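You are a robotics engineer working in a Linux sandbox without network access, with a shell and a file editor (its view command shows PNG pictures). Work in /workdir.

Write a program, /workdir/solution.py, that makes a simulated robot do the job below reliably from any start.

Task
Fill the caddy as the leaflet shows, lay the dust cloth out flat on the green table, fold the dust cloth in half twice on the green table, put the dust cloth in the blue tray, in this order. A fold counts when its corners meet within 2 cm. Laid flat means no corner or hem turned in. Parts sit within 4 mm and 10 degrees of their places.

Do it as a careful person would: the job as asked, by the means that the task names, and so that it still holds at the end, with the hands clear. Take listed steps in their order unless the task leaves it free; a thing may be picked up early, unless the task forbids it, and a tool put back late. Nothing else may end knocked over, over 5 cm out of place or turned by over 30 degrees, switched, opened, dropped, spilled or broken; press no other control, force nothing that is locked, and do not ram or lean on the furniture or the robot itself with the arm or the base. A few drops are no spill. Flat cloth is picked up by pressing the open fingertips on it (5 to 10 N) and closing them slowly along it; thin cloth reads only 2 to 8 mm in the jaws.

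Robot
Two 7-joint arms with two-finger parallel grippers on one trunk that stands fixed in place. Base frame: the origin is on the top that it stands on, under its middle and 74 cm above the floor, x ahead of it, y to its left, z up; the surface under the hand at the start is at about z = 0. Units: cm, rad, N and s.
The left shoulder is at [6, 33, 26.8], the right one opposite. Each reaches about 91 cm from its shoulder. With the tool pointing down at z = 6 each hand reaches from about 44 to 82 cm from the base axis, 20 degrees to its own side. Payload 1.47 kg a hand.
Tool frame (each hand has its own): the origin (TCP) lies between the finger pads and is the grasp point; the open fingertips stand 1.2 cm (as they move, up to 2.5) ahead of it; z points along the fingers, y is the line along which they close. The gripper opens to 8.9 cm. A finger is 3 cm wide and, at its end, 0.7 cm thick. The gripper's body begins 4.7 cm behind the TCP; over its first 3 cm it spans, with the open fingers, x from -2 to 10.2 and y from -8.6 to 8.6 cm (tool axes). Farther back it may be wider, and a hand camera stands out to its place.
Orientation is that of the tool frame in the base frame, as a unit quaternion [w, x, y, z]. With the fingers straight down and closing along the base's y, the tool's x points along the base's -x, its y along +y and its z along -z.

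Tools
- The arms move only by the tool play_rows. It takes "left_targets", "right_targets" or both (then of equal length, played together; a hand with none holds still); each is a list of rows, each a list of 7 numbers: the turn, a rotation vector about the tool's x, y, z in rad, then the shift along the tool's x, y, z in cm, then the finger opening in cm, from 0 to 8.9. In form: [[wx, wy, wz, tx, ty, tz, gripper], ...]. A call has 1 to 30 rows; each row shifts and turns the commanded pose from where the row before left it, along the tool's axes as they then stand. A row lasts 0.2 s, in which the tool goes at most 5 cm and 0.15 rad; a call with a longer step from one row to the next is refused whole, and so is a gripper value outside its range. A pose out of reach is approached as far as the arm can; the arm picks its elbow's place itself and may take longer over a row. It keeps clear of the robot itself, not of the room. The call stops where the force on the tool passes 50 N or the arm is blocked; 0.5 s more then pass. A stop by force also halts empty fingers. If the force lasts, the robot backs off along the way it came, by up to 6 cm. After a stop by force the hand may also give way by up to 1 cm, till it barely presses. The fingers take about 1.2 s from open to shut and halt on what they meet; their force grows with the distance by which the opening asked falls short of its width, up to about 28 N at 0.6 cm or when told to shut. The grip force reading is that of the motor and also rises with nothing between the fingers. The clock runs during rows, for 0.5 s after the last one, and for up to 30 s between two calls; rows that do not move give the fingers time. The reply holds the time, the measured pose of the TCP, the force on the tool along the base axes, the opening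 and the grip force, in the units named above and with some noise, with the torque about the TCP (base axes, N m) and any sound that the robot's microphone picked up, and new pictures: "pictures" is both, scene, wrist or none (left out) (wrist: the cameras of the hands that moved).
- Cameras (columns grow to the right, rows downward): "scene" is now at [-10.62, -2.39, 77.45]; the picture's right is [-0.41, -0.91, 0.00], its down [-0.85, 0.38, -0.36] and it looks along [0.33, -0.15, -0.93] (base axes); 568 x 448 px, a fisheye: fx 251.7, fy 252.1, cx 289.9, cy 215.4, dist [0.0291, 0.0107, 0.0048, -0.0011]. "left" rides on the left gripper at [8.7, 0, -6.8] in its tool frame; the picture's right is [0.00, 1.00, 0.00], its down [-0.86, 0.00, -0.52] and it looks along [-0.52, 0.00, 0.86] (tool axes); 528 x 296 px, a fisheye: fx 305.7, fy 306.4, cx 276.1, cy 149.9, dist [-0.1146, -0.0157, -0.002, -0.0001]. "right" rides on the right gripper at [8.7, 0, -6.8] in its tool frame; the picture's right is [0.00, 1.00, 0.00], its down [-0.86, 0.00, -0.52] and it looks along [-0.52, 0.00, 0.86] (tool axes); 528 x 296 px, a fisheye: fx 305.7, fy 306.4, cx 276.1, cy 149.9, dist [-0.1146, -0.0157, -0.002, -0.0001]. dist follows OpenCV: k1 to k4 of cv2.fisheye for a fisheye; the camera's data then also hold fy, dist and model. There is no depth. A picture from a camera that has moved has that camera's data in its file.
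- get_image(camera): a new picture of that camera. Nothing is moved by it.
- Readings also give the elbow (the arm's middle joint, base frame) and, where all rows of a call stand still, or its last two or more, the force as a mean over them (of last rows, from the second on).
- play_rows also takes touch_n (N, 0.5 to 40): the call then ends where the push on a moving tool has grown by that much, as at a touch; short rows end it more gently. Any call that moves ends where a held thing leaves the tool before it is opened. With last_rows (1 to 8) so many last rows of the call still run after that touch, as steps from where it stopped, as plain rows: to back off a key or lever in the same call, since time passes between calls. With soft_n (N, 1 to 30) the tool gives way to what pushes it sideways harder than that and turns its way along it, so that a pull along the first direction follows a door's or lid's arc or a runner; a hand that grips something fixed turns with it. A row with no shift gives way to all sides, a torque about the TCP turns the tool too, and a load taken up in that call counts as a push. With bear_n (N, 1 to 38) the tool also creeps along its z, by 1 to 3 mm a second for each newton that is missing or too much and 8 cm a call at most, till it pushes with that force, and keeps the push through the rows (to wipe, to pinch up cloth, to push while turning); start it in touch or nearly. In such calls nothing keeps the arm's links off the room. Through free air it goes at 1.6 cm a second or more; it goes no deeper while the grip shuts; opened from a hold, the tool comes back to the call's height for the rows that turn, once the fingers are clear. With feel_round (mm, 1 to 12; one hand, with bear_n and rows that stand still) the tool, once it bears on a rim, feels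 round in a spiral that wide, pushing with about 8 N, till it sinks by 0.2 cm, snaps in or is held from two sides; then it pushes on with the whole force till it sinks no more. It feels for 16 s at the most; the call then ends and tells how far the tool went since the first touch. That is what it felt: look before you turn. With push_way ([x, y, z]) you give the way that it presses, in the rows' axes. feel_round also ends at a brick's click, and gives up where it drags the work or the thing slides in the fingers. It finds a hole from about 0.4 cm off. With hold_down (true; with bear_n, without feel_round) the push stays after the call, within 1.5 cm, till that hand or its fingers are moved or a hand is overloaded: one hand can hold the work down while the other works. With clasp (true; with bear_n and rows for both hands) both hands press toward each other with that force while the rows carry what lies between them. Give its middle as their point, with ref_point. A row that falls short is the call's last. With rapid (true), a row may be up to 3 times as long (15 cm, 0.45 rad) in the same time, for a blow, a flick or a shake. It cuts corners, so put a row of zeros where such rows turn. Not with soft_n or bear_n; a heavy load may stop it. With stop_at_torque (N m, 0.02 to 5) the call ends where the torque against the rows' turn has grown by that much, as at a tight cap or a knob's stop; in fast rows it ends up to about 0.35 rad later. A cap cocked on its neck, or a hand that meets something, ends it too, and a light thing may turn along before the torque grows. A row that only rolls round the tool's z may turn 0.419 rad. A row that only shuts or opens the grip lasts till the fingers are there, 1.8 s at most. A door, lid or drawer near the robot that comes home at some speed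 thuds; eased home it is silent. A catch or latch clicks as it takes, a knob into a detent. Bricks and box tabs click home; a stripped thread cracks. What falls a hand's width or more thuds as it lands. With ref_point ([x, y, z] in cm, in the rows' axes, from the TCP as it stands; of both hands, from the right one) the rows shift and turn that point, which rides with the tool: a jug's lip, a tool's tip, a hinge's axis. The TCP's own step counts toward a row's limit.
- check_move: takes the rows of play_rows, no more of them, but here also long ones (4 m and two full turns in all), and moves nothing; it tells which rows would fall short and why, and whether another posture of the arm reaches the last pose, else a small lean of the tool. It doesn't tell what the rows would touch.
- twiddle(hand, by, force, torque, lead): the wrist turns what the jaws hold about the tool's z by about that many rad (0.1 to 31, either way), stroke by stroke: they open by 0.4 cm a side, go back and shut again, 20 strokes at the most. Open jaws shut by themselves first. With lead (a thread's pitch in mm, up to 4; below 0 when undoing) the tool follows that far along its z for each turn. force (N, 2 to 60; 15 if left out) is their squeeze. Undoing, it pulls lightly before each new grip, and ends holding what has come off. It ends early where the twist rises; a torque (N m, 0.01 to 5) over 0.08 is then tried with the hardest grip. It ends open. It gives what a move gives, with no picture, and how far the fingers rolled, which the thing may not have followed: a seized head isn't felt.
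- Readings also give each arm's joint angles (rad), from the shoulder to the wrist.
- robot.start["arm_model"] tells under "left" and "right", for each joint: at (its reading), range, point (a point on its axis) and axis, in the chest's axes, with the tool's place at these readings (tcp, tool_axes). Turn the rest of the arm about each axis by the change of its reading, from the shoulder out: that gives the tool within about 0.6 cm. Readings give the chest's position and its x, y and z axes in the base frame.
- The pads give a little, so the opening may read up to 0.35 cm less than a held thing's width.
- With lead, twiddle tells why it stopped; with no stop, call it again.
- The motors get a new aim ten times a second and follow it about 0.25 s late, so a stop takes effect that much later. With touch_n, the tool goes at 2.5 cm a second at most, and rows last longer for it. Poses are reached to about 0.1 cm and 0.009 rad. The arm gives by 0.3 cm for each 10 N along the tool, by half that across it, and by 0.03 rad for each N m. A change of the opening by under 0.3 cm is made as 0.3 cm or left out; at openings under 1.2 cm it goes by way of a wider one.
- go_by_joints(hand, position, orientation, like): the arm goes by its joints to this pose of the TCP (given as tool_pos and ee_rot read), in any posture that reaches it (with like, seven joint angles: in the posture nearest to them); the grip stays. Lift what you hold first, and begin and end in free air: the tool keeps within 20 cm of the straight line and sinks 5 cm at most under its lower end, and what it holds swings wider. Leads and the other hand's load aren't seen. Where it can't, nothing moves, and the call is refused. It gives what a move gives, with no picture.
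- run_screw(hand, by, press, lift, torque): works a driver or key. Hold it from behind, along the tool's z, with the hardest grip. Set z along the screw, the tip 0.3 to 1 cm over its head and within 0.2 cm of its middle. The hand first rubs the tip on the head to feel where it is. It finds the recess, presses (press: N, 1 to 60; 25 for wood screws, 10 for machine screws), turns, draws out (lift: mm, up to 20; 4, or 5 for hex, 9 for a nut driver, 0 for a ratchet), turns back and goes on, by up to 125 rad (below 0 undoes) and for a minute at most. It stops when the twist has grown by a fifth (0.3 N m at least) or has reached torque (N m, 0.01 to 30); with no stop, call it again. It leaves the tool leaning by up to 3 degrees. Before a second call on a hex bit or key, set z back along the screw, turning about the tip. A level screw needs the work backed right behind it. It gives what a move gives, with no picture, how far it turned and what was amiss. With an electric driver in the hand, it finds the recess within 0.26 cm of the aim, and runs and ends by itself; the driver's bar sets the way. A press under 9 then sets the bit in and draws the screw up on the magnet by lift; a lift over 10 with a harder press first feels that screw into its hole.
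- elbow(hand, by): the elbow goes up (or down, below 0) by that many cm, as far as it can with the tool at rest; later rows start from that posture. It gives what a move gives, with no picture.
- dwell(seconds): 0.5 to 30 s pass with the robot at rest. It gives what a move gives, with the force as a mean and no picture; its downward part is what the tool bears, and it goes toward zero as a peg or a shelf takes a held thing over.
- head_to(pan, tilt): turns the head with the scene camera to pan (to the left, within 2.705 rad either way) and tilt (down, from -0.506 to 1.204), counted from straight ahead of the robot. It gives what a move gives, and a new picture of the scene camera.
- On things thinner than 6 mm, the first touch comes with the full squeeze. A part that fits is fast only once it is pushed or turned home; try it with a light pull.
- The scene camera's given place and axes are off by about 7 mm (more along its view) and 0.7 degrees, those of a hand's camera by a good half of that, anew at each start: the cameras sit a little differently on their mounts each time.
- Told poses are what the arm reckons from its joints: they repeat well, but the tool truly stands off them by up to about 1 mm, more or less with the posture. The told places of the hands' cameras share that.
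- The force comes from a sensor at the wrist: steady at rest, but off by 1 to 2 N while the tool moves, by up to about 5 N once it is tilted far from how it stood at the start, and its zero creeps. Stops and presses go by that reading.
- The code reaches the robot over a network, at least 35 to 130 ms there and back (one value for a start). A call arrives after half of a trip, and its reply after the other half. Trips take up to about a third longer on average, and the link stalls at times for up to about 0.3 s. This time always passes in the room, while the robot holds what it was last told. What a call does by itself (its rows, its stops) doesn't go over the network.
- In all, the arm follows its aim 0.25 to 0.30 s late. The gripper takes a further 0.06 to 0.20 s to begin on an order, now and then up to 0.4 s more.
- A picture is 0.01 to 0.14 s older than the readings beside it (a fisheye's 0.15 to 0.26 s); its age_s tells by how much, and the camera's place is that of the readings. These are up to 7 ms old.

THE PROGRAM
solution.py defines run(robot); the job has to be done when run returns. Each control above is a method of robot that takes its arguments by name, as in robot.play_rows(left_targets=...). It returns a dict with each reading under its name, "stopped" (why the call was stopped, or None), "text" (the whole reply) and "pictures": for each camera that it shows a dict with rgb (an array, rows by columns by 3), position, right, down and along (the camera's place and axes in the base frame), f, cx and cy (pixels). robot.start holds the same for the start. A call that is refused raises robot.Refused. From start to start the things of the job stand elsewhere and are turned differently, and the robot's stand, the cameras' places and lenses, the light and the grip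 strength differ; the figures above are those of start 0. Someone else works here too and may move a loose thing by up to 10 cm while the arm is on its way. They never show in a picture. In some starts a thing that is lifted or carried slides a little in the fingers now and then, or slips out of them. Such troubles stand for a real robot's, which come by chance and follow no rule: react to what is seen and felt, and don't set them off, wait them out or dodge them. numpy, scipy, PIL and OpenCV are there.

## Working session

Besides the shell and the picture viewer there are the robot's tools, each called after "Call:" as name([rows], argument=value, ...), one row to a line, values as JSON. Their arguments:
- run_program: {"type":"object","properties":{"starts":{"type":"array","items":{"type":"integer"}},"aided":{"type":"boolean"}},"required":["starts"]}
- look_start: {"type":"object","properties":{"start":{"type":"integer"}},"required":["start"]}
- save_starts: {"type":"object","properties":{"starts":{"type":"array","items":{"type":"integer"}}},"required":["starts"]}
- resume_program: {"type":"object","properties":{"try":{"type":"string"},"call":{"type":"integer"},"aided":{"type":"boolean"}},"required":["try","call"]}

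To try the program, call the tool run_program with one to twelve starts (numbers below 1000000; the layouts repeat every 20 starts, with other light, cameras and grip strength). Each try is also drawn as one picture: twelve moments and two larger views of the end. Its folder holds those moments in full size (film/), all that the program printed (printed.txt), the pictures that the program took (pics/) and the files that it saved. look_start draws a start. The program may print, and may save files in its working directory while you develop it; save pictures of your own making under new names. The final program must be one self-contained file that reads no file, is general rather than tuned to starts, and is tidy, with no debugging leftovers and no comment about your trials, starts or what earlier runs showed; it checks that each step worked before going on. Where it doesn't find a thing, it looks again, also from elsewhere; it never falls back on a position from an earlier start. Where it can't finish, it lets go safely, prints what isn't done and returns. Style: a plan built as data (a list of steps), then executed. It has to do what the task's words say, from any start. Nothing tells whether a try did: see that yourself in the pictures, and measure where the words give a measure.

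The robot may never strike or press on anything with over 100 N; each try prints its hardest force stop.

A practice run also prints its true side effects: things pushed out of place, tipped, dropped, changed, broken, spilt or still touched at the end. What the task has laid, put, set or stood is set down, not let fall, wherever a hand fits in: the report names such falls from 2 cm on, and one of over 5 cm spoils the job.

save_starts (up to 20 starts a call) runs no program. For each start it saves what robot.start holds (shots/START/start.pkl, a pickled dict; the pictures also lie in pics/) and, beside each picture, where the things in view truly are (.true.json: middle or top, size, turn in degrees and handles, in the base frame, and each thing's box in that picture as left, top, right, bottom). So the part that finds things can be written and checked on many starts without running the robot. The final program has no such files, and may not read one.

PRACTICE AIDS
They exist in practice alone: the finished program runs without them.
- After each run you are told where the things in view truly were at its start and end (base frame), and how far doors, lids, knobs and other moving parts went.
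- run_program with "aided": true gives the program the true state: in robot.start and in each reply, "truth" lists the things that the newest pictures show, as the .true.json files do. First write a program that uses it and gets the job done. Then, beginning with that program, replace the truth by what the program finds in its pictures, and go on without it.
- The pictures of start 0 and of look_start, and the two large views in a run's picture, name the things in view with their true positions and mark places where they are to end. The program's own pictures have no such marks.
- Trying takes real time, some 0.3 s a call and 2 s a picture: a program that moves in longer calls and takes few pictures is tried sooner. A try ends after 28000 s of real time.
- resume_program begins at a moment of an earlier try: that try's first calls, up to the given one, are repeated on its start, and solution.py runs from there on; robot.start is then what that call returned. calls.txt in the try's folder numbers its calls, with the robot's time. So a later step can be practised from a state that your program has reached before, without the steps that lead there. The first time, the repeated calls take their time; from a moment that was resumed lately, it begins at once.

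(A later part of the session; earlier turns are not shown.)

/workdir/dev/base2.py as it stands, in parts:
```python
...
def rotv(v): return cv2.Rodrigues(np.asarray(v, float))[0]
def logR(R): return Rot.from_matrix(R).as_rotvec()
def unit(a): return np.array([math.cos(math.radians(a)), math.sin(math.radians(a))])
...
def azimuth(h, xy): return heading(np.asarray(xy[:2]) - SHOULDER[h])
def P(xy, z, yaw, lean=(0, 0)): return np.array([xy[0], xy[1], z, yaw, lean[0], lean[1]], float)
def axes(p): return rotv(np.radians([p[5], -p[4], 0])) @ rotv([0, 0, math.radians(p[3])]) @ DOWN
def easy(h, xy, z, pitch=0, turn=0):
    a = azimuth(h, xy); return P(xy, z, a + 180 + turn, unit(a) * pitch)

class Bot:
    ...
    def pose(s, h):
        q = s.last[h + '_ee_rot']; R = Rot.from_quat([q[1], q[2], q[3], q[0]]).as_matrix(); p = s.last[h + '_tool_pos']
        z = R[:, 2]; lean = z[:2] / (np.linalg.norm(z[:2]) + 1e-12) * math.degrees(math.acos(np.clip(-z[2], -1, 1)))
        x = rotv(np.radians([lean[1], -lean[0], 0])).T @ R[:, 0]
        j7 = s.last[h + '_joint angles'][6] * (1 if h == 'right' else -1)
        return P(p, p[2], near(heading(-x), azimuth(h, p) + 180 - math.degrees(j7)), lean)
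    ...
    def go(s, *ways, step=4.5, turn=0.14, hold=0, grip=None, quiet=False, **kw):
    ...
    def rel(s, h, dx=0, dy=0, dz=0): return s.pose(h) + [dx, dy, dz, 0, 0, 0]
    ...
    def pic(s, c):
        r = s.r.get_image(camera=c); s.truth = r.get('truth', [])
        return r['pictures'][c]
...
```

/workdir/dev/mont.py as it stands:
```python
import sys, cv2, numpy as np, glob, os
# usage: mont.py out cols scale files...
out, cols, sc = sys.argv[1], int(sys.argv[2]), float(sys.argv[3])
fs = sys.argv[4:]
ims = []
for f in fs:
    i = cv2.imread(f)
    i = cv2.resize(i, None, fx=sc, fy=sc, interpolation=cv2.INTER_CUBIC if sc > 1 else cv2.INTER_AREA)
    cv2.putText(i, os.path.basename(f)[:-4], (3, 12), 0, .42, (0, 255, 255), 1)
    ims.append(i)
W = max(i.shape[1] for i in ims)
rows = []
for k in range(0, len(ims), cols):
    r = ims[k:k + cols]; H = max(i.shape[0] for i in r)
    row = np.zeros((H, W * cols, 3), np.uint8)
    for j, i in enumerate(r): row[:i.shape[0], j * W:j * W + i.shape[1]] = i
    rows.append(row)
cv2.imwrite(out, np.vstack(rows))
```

Call:
run_program(starts=[0,2,17], aided=true)

```text
start 0: the program ran to its end; ended at 41 s after 20 calls; force stops 1, the hardest at 63 N; side effects: kit tray is still touched; kit cloth is still touched; picture: runs/011_start0/film.png
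truly, at the start (base frame, cm): touch-up caddy middle [26.6, -72.2, 2.7], turned 82.0 degrees; green paint sample middle [40.1, -74.8, 3.0], turned 171.0 degrees; blue paint sample middle [47.4, -73.0, 3.0], turned 150.0 degrees; yellow paint sample middle [26.9, -48.6, 3.0], turned 2.0 degrees; small tape roll middle [51.1, -54.1, 1.2], turned -79.0 degrees; round sash brush middle [46.0, -63.0, 6.9], turned 90.0 degrees; dust cloth middle [33.0, -25.5, 2.4], its own corners [[36.5, -13.3, 0.4], [27.0, -15.6, 1.7], [22.8, -23.0, 0.1], [36.8, -32.9, 0.1]], 22% lying open; green table top [24.0, -30.0, 0.0], turned 90.0 degrees; blue tray top [26.5, 8.8, 0.4], turned 116.0 degrees; leaflet middle [7.3, -74.4, 13.3], turned 89.0 degrees; blue tray middle [26.5, 8.8, 1.8], turned 116.0 degrees
truly, at the end (base frame, cm): touch-up caddy middle [26.6, -72.2, 2.7], turned 82.0 degrees; green paint sample middle [40.1, -74.8, 3.0], turned 171.0 degrees; blue paint sample middle [47.4, -73.0, 3.0], turned 150.0 degrees; yellow paint sample middle [26.9, -48.6, 3.0], turned 2.0 degrees; small tape roll middle [51.1, -54.1, 1.2], turned -79.0 degrees; round sash brush middle [46.0, -63.0, 6.9], turned 90.0 degrees; dust cloth middle [38.0, -24.5, 4.4], its own corners [[46.1, -17.8, 1.3], [39.9, -18.0, 0.3], [32.7, -11.8, 0.1], [40.6, -25.4, 0.3]], 19% lying open; green table top [24.0, -30.0, 0.0], turned 90.0 degrees; blue tray top [28.9, 22.9, 0.4], turned 112.0 degrees; blue tray middle [28.9, 22.9, 1.8], turned 112.0 degrees
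go r [  6.9 -73.   38.1   0.    0.    0. ] F[0.2, 0.2, -0.1] w8.88 ez57 t 2.2 
go l [ 31.6  -1.8  12.  206.1   0.   -0.1] F[-0.1, -0.1, 0.3] w3.46 ez56 r [ 42.  -59.9  36.1 143.3   0.   -0. ] F[0.1, 0.2, -0.1] w8.88 ez56 t 8.0 
go l [ 31.7  -1.7   3.9 206.2   0.    0. ] F[-0.2, 0.0, 0.2] w3.46 ez54 t 9.6 
go l [ 33.4  12.1   5.5 188.2   4.1  -3.2] F[0.2, -2.8, -1.7] w1.09 ez56 t 14.1 stopped in row 13 (left hand): the force on the tool passed its limit 
go l [ 39.9  25.1  30.  167.1   0.1  -0. ] F[-0.3, 0.1, 0.1] w3.04 ez55 t 17.5 
CLOTH [[36.5, -13.3, 0.4], [27.0, -15.6, 1.7], [22.8, -23.0, 0.1], [36.8, -32.9, 0.1]] open 0.22 top 7.0 {}
{'name': 'blue tray', 'centre': [28.9, 22.9, 1.8], 'size': [24.0, 31.0, 3.5], 'yaw': 112.0, 'tilt': 0, 'foot_top_z': [0.0, 3.5]}
go r [ 36.9 -25.5  14.  193.6   0.2  -0.1] F[0.5, -0.3, 0.5] w3.0 ez55 t 20.2 
go r [ 37.  -25.4   5.  193.6  -0.1   0.2] F[0.2, 0.2, 0.7] w3.0 ez56 t 21.8 
go r [ 39.9   8.   54.  230.5  28.5  34.6] F[-0.7, 0.2, -0.4] w0.23 ez55 t 32.6 
CLOTH [[44.0, 18.9, 34.5], [42.2, 12.1, 26.0], [36.0, 12.1, 18.4], [47.6, 5.0, 27.7]] open 0.11 top 52.6 {}
go r [ 40.1 -32.   16.  181.8   0.1   0.1] F[0.6, 0.1, -0.3] w0.23 ez56 t 37.8 
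CLOTH [[46.1, -17.8, 1.3], [39.9, -18.0, 0.4], [32.7, -11.8, 0.1], [40.6, -25.4, 0.3]] open 0.19 top 14.4 {}
go l [ 32.5  -8.7  20.  122.5  -0.3  -0.3] F[-0.2, 0.3, -0.2] w4.03 ez55 t 41.0

start 2: the program ran to its end; ended at 37 s after 20 calls; force stops 0; side effects: kit cloth is still touched; picture: runs/011_start2/film.png
truly, at the start (base frame, cm): touch-up caddy middle [24.6, -72.6, 2.7], turned 81.0 degrees; green paint sample middle [48.9, -56.8, 3.0], turned -151.0 degrees; blue paint sample middle [36.8, -76.6, 3.0], turned 170.0 degrees; yellow paint sample middle [47.7, -81.2, 3.0], turned 69.0 degrees; small tape roll middle [30.8, -92.2, 1.2], turned -123.0 degrees; round sash brush middle [46.0, -63.0, 6.9], turned 90.0 degrees; dust cloth middle [30.4, -30.3, 2.3], its own corners [[42.2, -20.5, 1.0], [29.6, -17.8, 0.1], [23.8, -23.6, 0.3], [30.2, -38.3, 0.1]], 24% lying open; green table top [24.0, -30.0, 0.0], turned 90.0 degrees; blue tray top [30.3, 8.7, 0.4], turned 86.0 degrees; leaflet middle [5.1, -79.0, 13.3], turned 90.0 degrees; blue tray middle [30.3, 8.7, 1.8], turned 86.0 degrees
truly, at the end (base frame, cm): touch-up caddy middle [24.6, -72.6, 2.7], turned 81.0 degrees; green paint sample middle [48.9, -56.8, 3.0], turned -151.0 degrees; blue paint sample middle [36.8, -76.6, 3.0], turned 170.0 degrees; yellow paint sample middle [47.7, -81.2, 3.0], turned 69.0 degrees; small tape roll middle [30.8, -92.2, 1.2], turned -123.0 degrees; round sash brush middle [46.0, -63.0, 6.9], turned 90.0 degrees; dust cloth middle [37.6, -27.9, 5.7], its own corners [[50.8, -33.7, 3.3], [28.9, -26.5, 1.0], [39.9, -23.9, 0.1], [42.5, -17.4, 2.6]], 19% lying open; green table top [24.0, -30.0, 0.0], turned 90.0 degrees; blue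 tray top [30.7, 29.1, 0.4], turned 90.0 degrees
go r [  6.8 -73.1  30.    0.    0.    0. ] F[-0.2, -0.1, -0.4] w8.89 ez56 t 1.9 
go l [ 29.5  -3.   11.9 176.2  -0.2   0.1] F[0.3, -0.6, -0.3] w3.48 ez56 r [ 42.  -59.9  35.9 143.2  -0.1   0. ] F[0.0, -0.1, 0.1] w8.89 ez56 t 6.9 
go l [ 29.6  -3.    3.9 176.    0.    0.1] F[-0.3, -0.4, 0.3] w3.48 ez54 t 8.5 
go l [ 30.6  17.2   4.  179.7   0.2  -0.3] F[-0.2, -0.7, 3.8] w0.29 ez57 t 13.9 
go l [ 40.   25.   29.9 166.9  -0.1   0. ] F[0.1, -0.4, -0.1] w2.99 ez56 t 17.7 
CLOTH [[42.2, -20.5, 1.0], [29.6, -17.8, 0.1], [23.8, -23.6, 0.3], [30.2, -38.3, 0.1]] open 0.24 top 6.6 {}
{'name': 'blue tray', 'centre': [30.7, 29.1, 1.8], 'size': [24.0, 31.0, 3.5], 'yaw': 90.0, 'tilt': 0, 'foot_top_z': [0.0, 3.5]}
go r [ 34.3 -30.4  13.9 185.7  -0.2  -0.1] F[0.0, 0.1, -0.4] w3.04 ez54 t 20.1 
go r [ 34.5 -30.2   5.1 185.2   0.5   0. ] F[0.2, -0.2, 0.4] w3.04 ez56 t 21.8 
go r [ 40.    7.9  54.  230.5  28.5  34.7] F[-0.1, 0.0, -0.4] w0.21 ez55 t 28.7 
CLOTH [[51.4, 16.6, 48.5], [33.9, 8.9, 35.6], [37.1, -0.4, 21.0], [43.7, 11.7, 23.1]] open 0.12 top 55.2 {}
go r [ 40.  -31.9  16.1 181.6   0.1   0. ] F[-0.1, -0.1, -0.8] w0.21 ez56 t 34.0 
CLOTH [[50.6, -33.9, 3.1], [29.0, -26.5, 0.9], [39.9, -23.9, 0.1], [42.5, -17.4, 2.6]] open 0.19 top 15.6 {}
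go l [ 42.5 -14.4  20.1 127.5  -0.2  -0.1] F[0.1, -0.3, 0.2] w4.0 ez50 t 36.6

start 17: the program ran to its end; ended at 40 s after 20 calls; force stops 0; side effects: kit cloth is still touched; picture: runs/011_start17/film.png
truly, at the start (base frame, cm): touch-up caddy middle [27.4, -69.3, 2.7], turned 106.0 degrees; green paint sample middle [21.5, -46.0, 3.0], turned -80.0 degrees; blue paint sample middle [43.0, -73.1, 3.0], turned -90.0 degrees; yellow paint sample middle [35.6, -45.6, 3.0], turned 152.0 degrees; small tape roll middle [38.1, -89.9, 1.2], turned -86.0 degrees; round sash brush middle [46.0, -63.0, 6.9], turned 90.0 degrees; dust cloth middle [28.5, -34.4, 2.4], its own corners [[40.0, -26.1, 0.3], [27.6, -23.7, 1.0], [19.9, -28.6, 0.1], [26.9, -43.6, 0.1]], 22% lying open; green table top [24.0, -30.0, 0.0], turned 90.0 degrees; blue tray top [23.9, 3.1, 0.4], turned 81.0 degrees; leaflet middle [6.6, -78.0, 13.3], turned 89.0 degrees; blue tray middle [23.9, 3.1, 1.8], turned 81.0 degrees
truly, at the end (base frame, cm): touch-up caddy middle [27.4, -69.3, 2.7], turned 106.0 degrees; green paint sample middle [21.5, -46.0, 3.0], turned -80.0 degrees; blue paint sample middle [43.0, -73.1, 3.0], turned -90.0 degrees; yellow paint sample middle [35.6, -45.6, 3.0], turned 152.0 degrees; small tape roll middle [38.1, -89.9, 1.2], turned -86.0 degrees; round sash brush middle [46.0, -63.0, 6.9], turned 90.0 degrees; dust cloth middle [37.4, -30.6, 6.7], its own corners [[47.7, -29.4, 0.1], [31.6, -29.3, 3.2], [31.1, -23.2, 1.4], [38.3, -20.7, 0.4]], 12% lying open; green table top [24.0, -30.0, 0.0], turned 90.0 degrees; blue tray top [30.4, 29.2, 0.4], turned 90.0 degrees
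go r [  6.8 -73.   36.3  -0.1   0.1  -0. ] F[-0.3, 0.2, -0.4] w8.88 ez56 t 2.2 
go l [ 22.   -8.5  12.1 170.9   0.   -0. ] F[-0.2, 0.1, 0.1] w3.52 ez56 r [ 42.  -60.   36.  143.2  -0.1  -0.1] F[0.1, -0.1, 0.2] w8.88 ez57 t 7.5 
go l [ 22.1  -8.5   3.9 170.9   0.    0.1] F[0.1, -0.1, 0.2] w3.52 ez54 t 9.2 
go l [ 30.5  17.3   4.  179.8   0.1  -0.2] F[-1.0, -1.5, 4.3] w0.29 ez57 t 15.4 
go l [ 40.2  24.9  29.9 166.8  -0.3   0. ] F[0.1, -0.1, -0.1] w3.01 ez56 t 19.6 
CLOTH [[40.0, -26.1, 0.3], [27.6, -23.7, 1.0], [19.9, -28.6, 0.1], [26.9, -43.6, 0.1]] open 0.22 top 6.6 {}
{'name': 'blue tray', 'centre': [30.4, 29.2, 1.8], 'size': [24.0, 31.0, 3.5], 'yaw': 90.0, 'tilt': 0, 'foot_top_z': [0.0, 3.5]}
go r [ 32.5 -34.4  14.  177.1   0.3  -0.2] F[0.1, -0.6, 0.0] w3.04 ez53 t 22.0 
go r [ 32.4 -34.3   5.  177.   -0.2   0.1] F[0.1, 0.0, 0.5] w3.04 ez56 t 23.8 
go r [ 40.    7.8  54.1 230.2  28.7  35. ] F[0.4, -1.0, 0.3] w0.32 ez55 t 31.4 
CLOTH [[44.2, 21.4, 45.5], [39.5, 11.0, 39.0], [36.8, 8.7, 23.6], [44.1, 14.0, 26.3]] open 0.11 top 55.2 {}
go r [ 40.  -32.2  16.2 181.6   0.1  -0.2] F[0.4, 0.0, -0.5] w0.32 ez56 t 36.7 
CLOTH [[47.7, -29.3, 0.1], [31.6, -29.3, 3.2], [31.1, -23.2, 1.4], [38.3, -20.7, 0.4]] open 0.13 top 15.8 {}
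go l [ 38.5 -17.8  20.  122.6  -0.1   0.1] F[-0.1, -0.2, 0.4] w4.0 ez50 t 39.4
```

```bash
cd /workdir; for d in runs/011* runs/012* runs/013*; do stat -c '%n %y' $d/solution.py $d/film.png; done
```

```text
runs/011_start0/solution.py 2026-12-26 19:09:15.813866836 +0000
runs/011_start0/film.png 1970-01-01 00:00:00.000000000 +0000
runs/011_start17/solution.py 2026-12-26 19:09:15.827068065 +0000
runs/011_start17/film.png 1970-01-01 00:00:00.000000000 +0000
runs/011_start2/solution.py 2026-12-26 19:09:16.779163766 +0000
runs/011_start2/film.png 1970-01-01 00:00:00.000000000 +0000stat: cannot statx 'runs/012*/solution.py': No such file or directory
stat: cannot statx 'runs/012*/film.png': No such file or directory
stat: cannot statx 'runs/013*/solution.py': No such file or directory
stat: cannot statx 'runs/013*/film.png': No such file or directory
```

```bash
cd /workdir/runs; python3 /workdir/dev/mont.py /workdir/my/a.png 4 0.75 $(for s in 0 2 17; do ls 011_start$s/pics/*_right.png | tail -1; ls 011_start$s/pics/*_scene.png | tail -2; ls 011_start$s/pics/*_left.png | tail -1; done)
```

```text
(no output)
```

View /workdir/my/a.png

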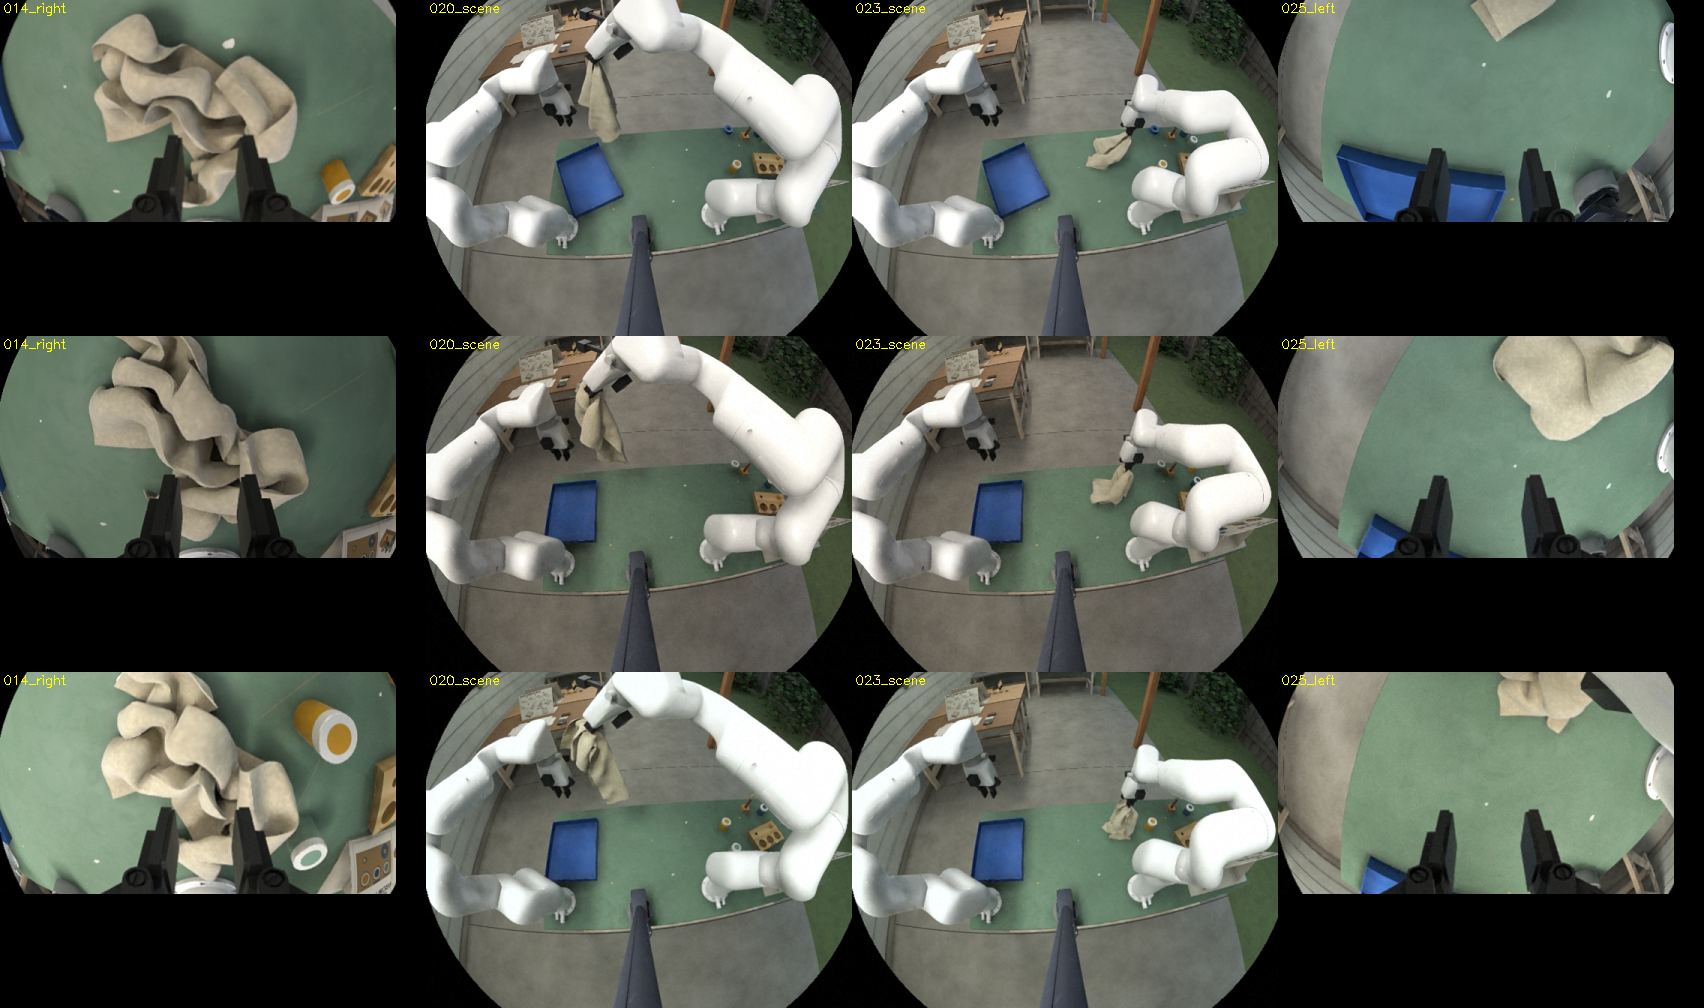

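```bash
cd /workdir
cat > dev/view0.py <<'EOF'
class View:
    def __init__(s, pic, mount=None):
        s.rgb = pic['rgb']; s.f = np.array([pic['f'], pic['fy']]); s.c = np.array([pic['cx'], pic['cy']]); s.k = np.array(pic['dist'])
        s.told = np.array(pic['position'], float), np.array([pic['right'], pic['down'], pic['along']], float).T
        s.remount(np.zeros(6) if mount is None else mount)
    def remount(s, m):
        s.o = s.told[0] + s.told[1] @ m[:3]; s.R = s.told[1] @ rotv(m[3:])
    def project(s, pts):
        q = (np.asarray(pts, float) - s.o) @ s.R
        r = np.hypot(q[..., 0], q[..., 1]) + 1e-9; t = np.arctan2(r, q[..., 2]); t2 = t * t
        d = t * (1 + t2 * (s.k[0] + t2 * (s.k[1] + t2 * (s.k[2] + t2 * s.k[3]))))
        uv = q[..., :2] * (d / r)[..., None] * s.f + s.c
        uv[t > 1.1] = -99
        return uv
    def ortho(s, box, z=0., res=.2):
        xs = np.arange(box[1], box[0], -res); ys = np.arange(box[3], box[2], -res)
        X, Y = np.meshgrid(xs, ys, indexing='ij')
        uv = s.project(np.dstack([X, Y, np.full_like(X, z)])).astype(np.float32)
        return cv2.remap(s.rgb, uv, None, cv2.INTER_LINEAR), X, Y
def load_view(png):
    import json
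    d = json.load(open(png[:-4] + '.json')); d['rgb'] = cv2.imread(png)[..., ::-1].copy(); return View(d)
EOF
cat > dev/t1.py <<'EOF'
exec(open('/workdir/dev/base2.py').read()); exec(open('/workdir/dev/view0.py').read())
import json
ims=[]
for s in range(20):
    T={t['name']:t for t in json.load(open(f'/workdir/shots/{s}/pics/000_scene.true.json'))['things']}
    for cam in ['scene','right']:
        v=load_view(f'/workdir/shots/{s}/pics/000_{cam}.png')
        def col(p,r=1.5):
            im,_,_=v.ortho((p[0]-r,p[0]+r,p[1]-r,p[1]+r),p[2]); c=np.median(im.reshape(-1,3),0)+1.
            return f"{c[1]:3.0f} {np.log(c[0]/c[1]):+.2f} {np.log(c[1]/c[2]):+.2f}"
        c=T['dust cloth']['centre']; cd=T['touch-up caddy']['centre']; tb=T['green table']['top']
        if cam=='scene': print(s,'scene tab',col([48,-8+tb[1]+20,0]) ,'|cloth',col([c[0]+3,c[1]+2,4],3),'|tray',col(T['blue tray']['centre']),'|floor',col([60,-15,0]),end=' || ')
        else: print('R tab',col([30,tb[1]-66,0],2),'|cloth',col([c[0]+2,c[1],4],2),'|caddy',col([cd[0]+1,cd[1],3]))
    if s in (0,6,16):
        v=load_view(f'/workdir/shots/{s}/pics/000_scene.png'); ims.append(v.ortho((-15,60,-60,55),0,.2)[0][...,::-1])
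cv2.imwrite('/workdir/my/a.png',np.hstack(ims))
EOF
python3 dev/t1.py
```

```text
0 scene tab 128 -0.23 +0.17 |cloth 148 +0.03 +0.15 |tray 107 -0.37 -0.45 |floor 135 +0.01 +0.08 || R tab 100 -0.21 +0.15 |cloth 122 +0.06 +0.16 |caddy 151 +0.18 +0.34
1 scene tab 119 -0.20 +0.23 |cloth 138 +0.06 +0.20 |tray 102 -0.38 -0.42 |floor 122 +0.03 +0.14 || R tab  88 -0.19 +0.23 |cloth 145 +0.06 +0.18 |caddy 133 +0.19 +0.46
2 scene tab 103 -0.19 +0.19 |cloth 129 +0.07 +0.21 |tray  95 -0.36 -0.46 |floor 116 +0.04 +0.10 || R tab  24 +0.04 +0.00 |cloth  96 +0.07 +0.18 |caddy 129 +0.18 +0.36
3 scene tab 117 -0.21 +0.16 |cloth 145 +0.04 +0.16 |tray  92 -0.43 -0.52 |floor 126 +0.02 +0.08 || R tab 110 -0.20 +0.16 |cloth 156 +0.07 +0.12 |caddy 163 +0.17 +0.31
4 scene tab 110 -0.16 +0.18 |cloth 148 +0.08 +0.17 |tray  97 -0.34 -0.46 |floor 126 +0.05 +0.09 || R tab  99 -0.29 +0.12 |cloth 136 +0.00 +0.10 |caddy 151 +0.11 +0.32
5 scene tab 113 -0.15 +0.24 |cloth 130 +0.11 +0.24 |tray  91 -0.35 -0.42 |floor 123 +0.06 +0.15 || R tab 120 -0.17 +0.23 |cloth 149 +0.11 +0.22 |caddy 200 +0.19 +0.35
6 scene tab 104 -0.19 +0.18 |cloth 123 +0.06 +0.17 |tray  84 -0.41 -0.48 |floor  72 +0.03 +0.04 || R tab 101 -0.15 +0.17 |cloth 125 +0.12 +0.16 |caddy 157 +0.21 +0.35
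7 scene tab 110 -0.14 +0.25 |cloth 134 +0.10 +0.23 |tray  87 -0.32 -0.41 |floor 119 +0.09 +0.15 || R tab 125 -0.20 +0.21 |cloth 141 +0.07 +0.20 |caddy  70 +0.23 +0.51Traceback (most recent call last):
  File "/workdir/dev/t1.py", line 12, in <module>
    if cam=='scene': print(s,'scene tab',col([48,-8+tb[1]+20,0]) ,'|cloth',col([c[0]+3,c[1]+2,4],3),'|tray',col(T['blue tray']['centre']),'|floor',col([60,-15,0]),end=' || ')
                                                                                                                ~~~~~~~~~~~~~~^^^^^^^^^^
KeyError: 'centre'
```

View /workdir/my/a.png

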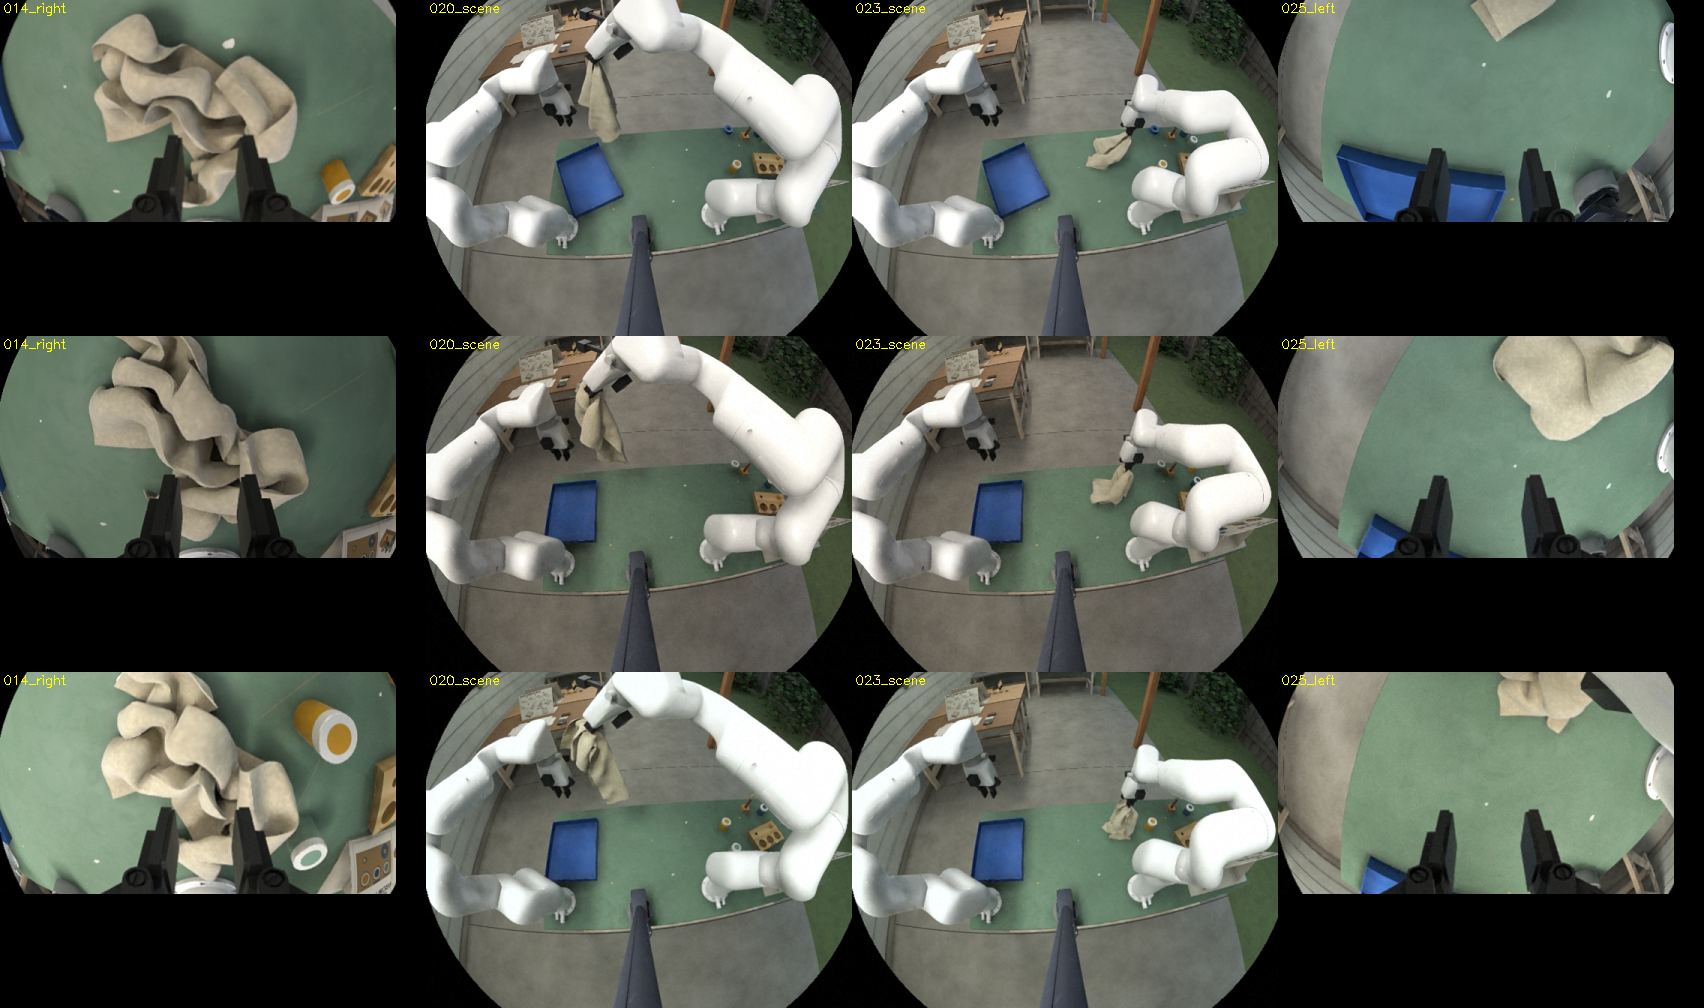

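```bash
cd /workdir
cat dev/base2.py > solution.py; cat >> solution.py <<'EOF'

def run(robot):
    import json, sys
    sys.stdout = open('log.txt', 'w')
    b = Bot(robot); b.truth = robot.start['truth']
    json.dump(b.truth, open('truth.json', 'w'))
    T = {t['name']: t for t in b.truth if 'centre' in t}
    b.go({'right': b.rel('right', dz=40 - b.pose('right')[2])})
    b.go({'right': P((28, -78), 42, 150, unit(-30) * 25), 'left': P((27, 14), 40, 180, (25, 0))})
    b.pic('right'); b.pic('left')
    T.update({t['name']: t for t in b.truth if 'centre' in t})
    b.go({'right': P((30, -55), 42, 180, (25, 0))})
    b.pic('right')
    b.last = robot.head_to(pan=0, tilt=1.05)
    c = T['touch-up caddy']['centre'][:2]
    for turn in (-75, 0, 75):
        b.go({'right': P(np.add(c, (3, 0)), 22, 180 + turn)}, hold=1); b.pic('right')
    for n, z in (('small tape roll', 16), ('round sash brush', 22), ('green paint sample', 18)):
        c = T[n]['centre'][:2]
        b.go({'right': easy('right', c, 22)}, {'right': easy('right', c, z)}, hold=1); b.pic('right')
    b.go({'right': easy('right', (36, -45), 30)})
    if abs(T['touch-up caddy']['centre'][0] - 40.8) < .2:
        for g in ((17.2, -43.3), (20.9, -47.5), (22, -22), (25, -22), (19, -22)):
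            for pitch, turn in ((0, 0), (-10, 0), (-20, 0), (-30, 0), (-45, 0), (-20, -150), (-30, -150), (-45, -150)):
                cur = b.pose('right'); rows = []
                for w in (easy('right', np.add(g, unit(azimuth('right', g)) * 10), 20, pitch, turn), easy('right', g, 6 if g[1] < -30 else 2.6, pitch, turn)):
                    ps = np.linspace(cur, w, 5); Rs = [axes(p) for p in ps]
                    rows += [[*map(float, logR(Rs[i].T @ Rs[i + 1])), *map(float, Rs[i].T @ (ps[i + 1, :3] - ps[i, :3])), 6.] for i in range(4)]; cur = w
                r = robot.check_move(right_targets=rows)
                print('CHECK', g, pitch, turn, r['text'][:260].replace('\n', ' / '), list(r.keys()))
    sys.stdout.flush()
EOF
```

```text
(no output)
```

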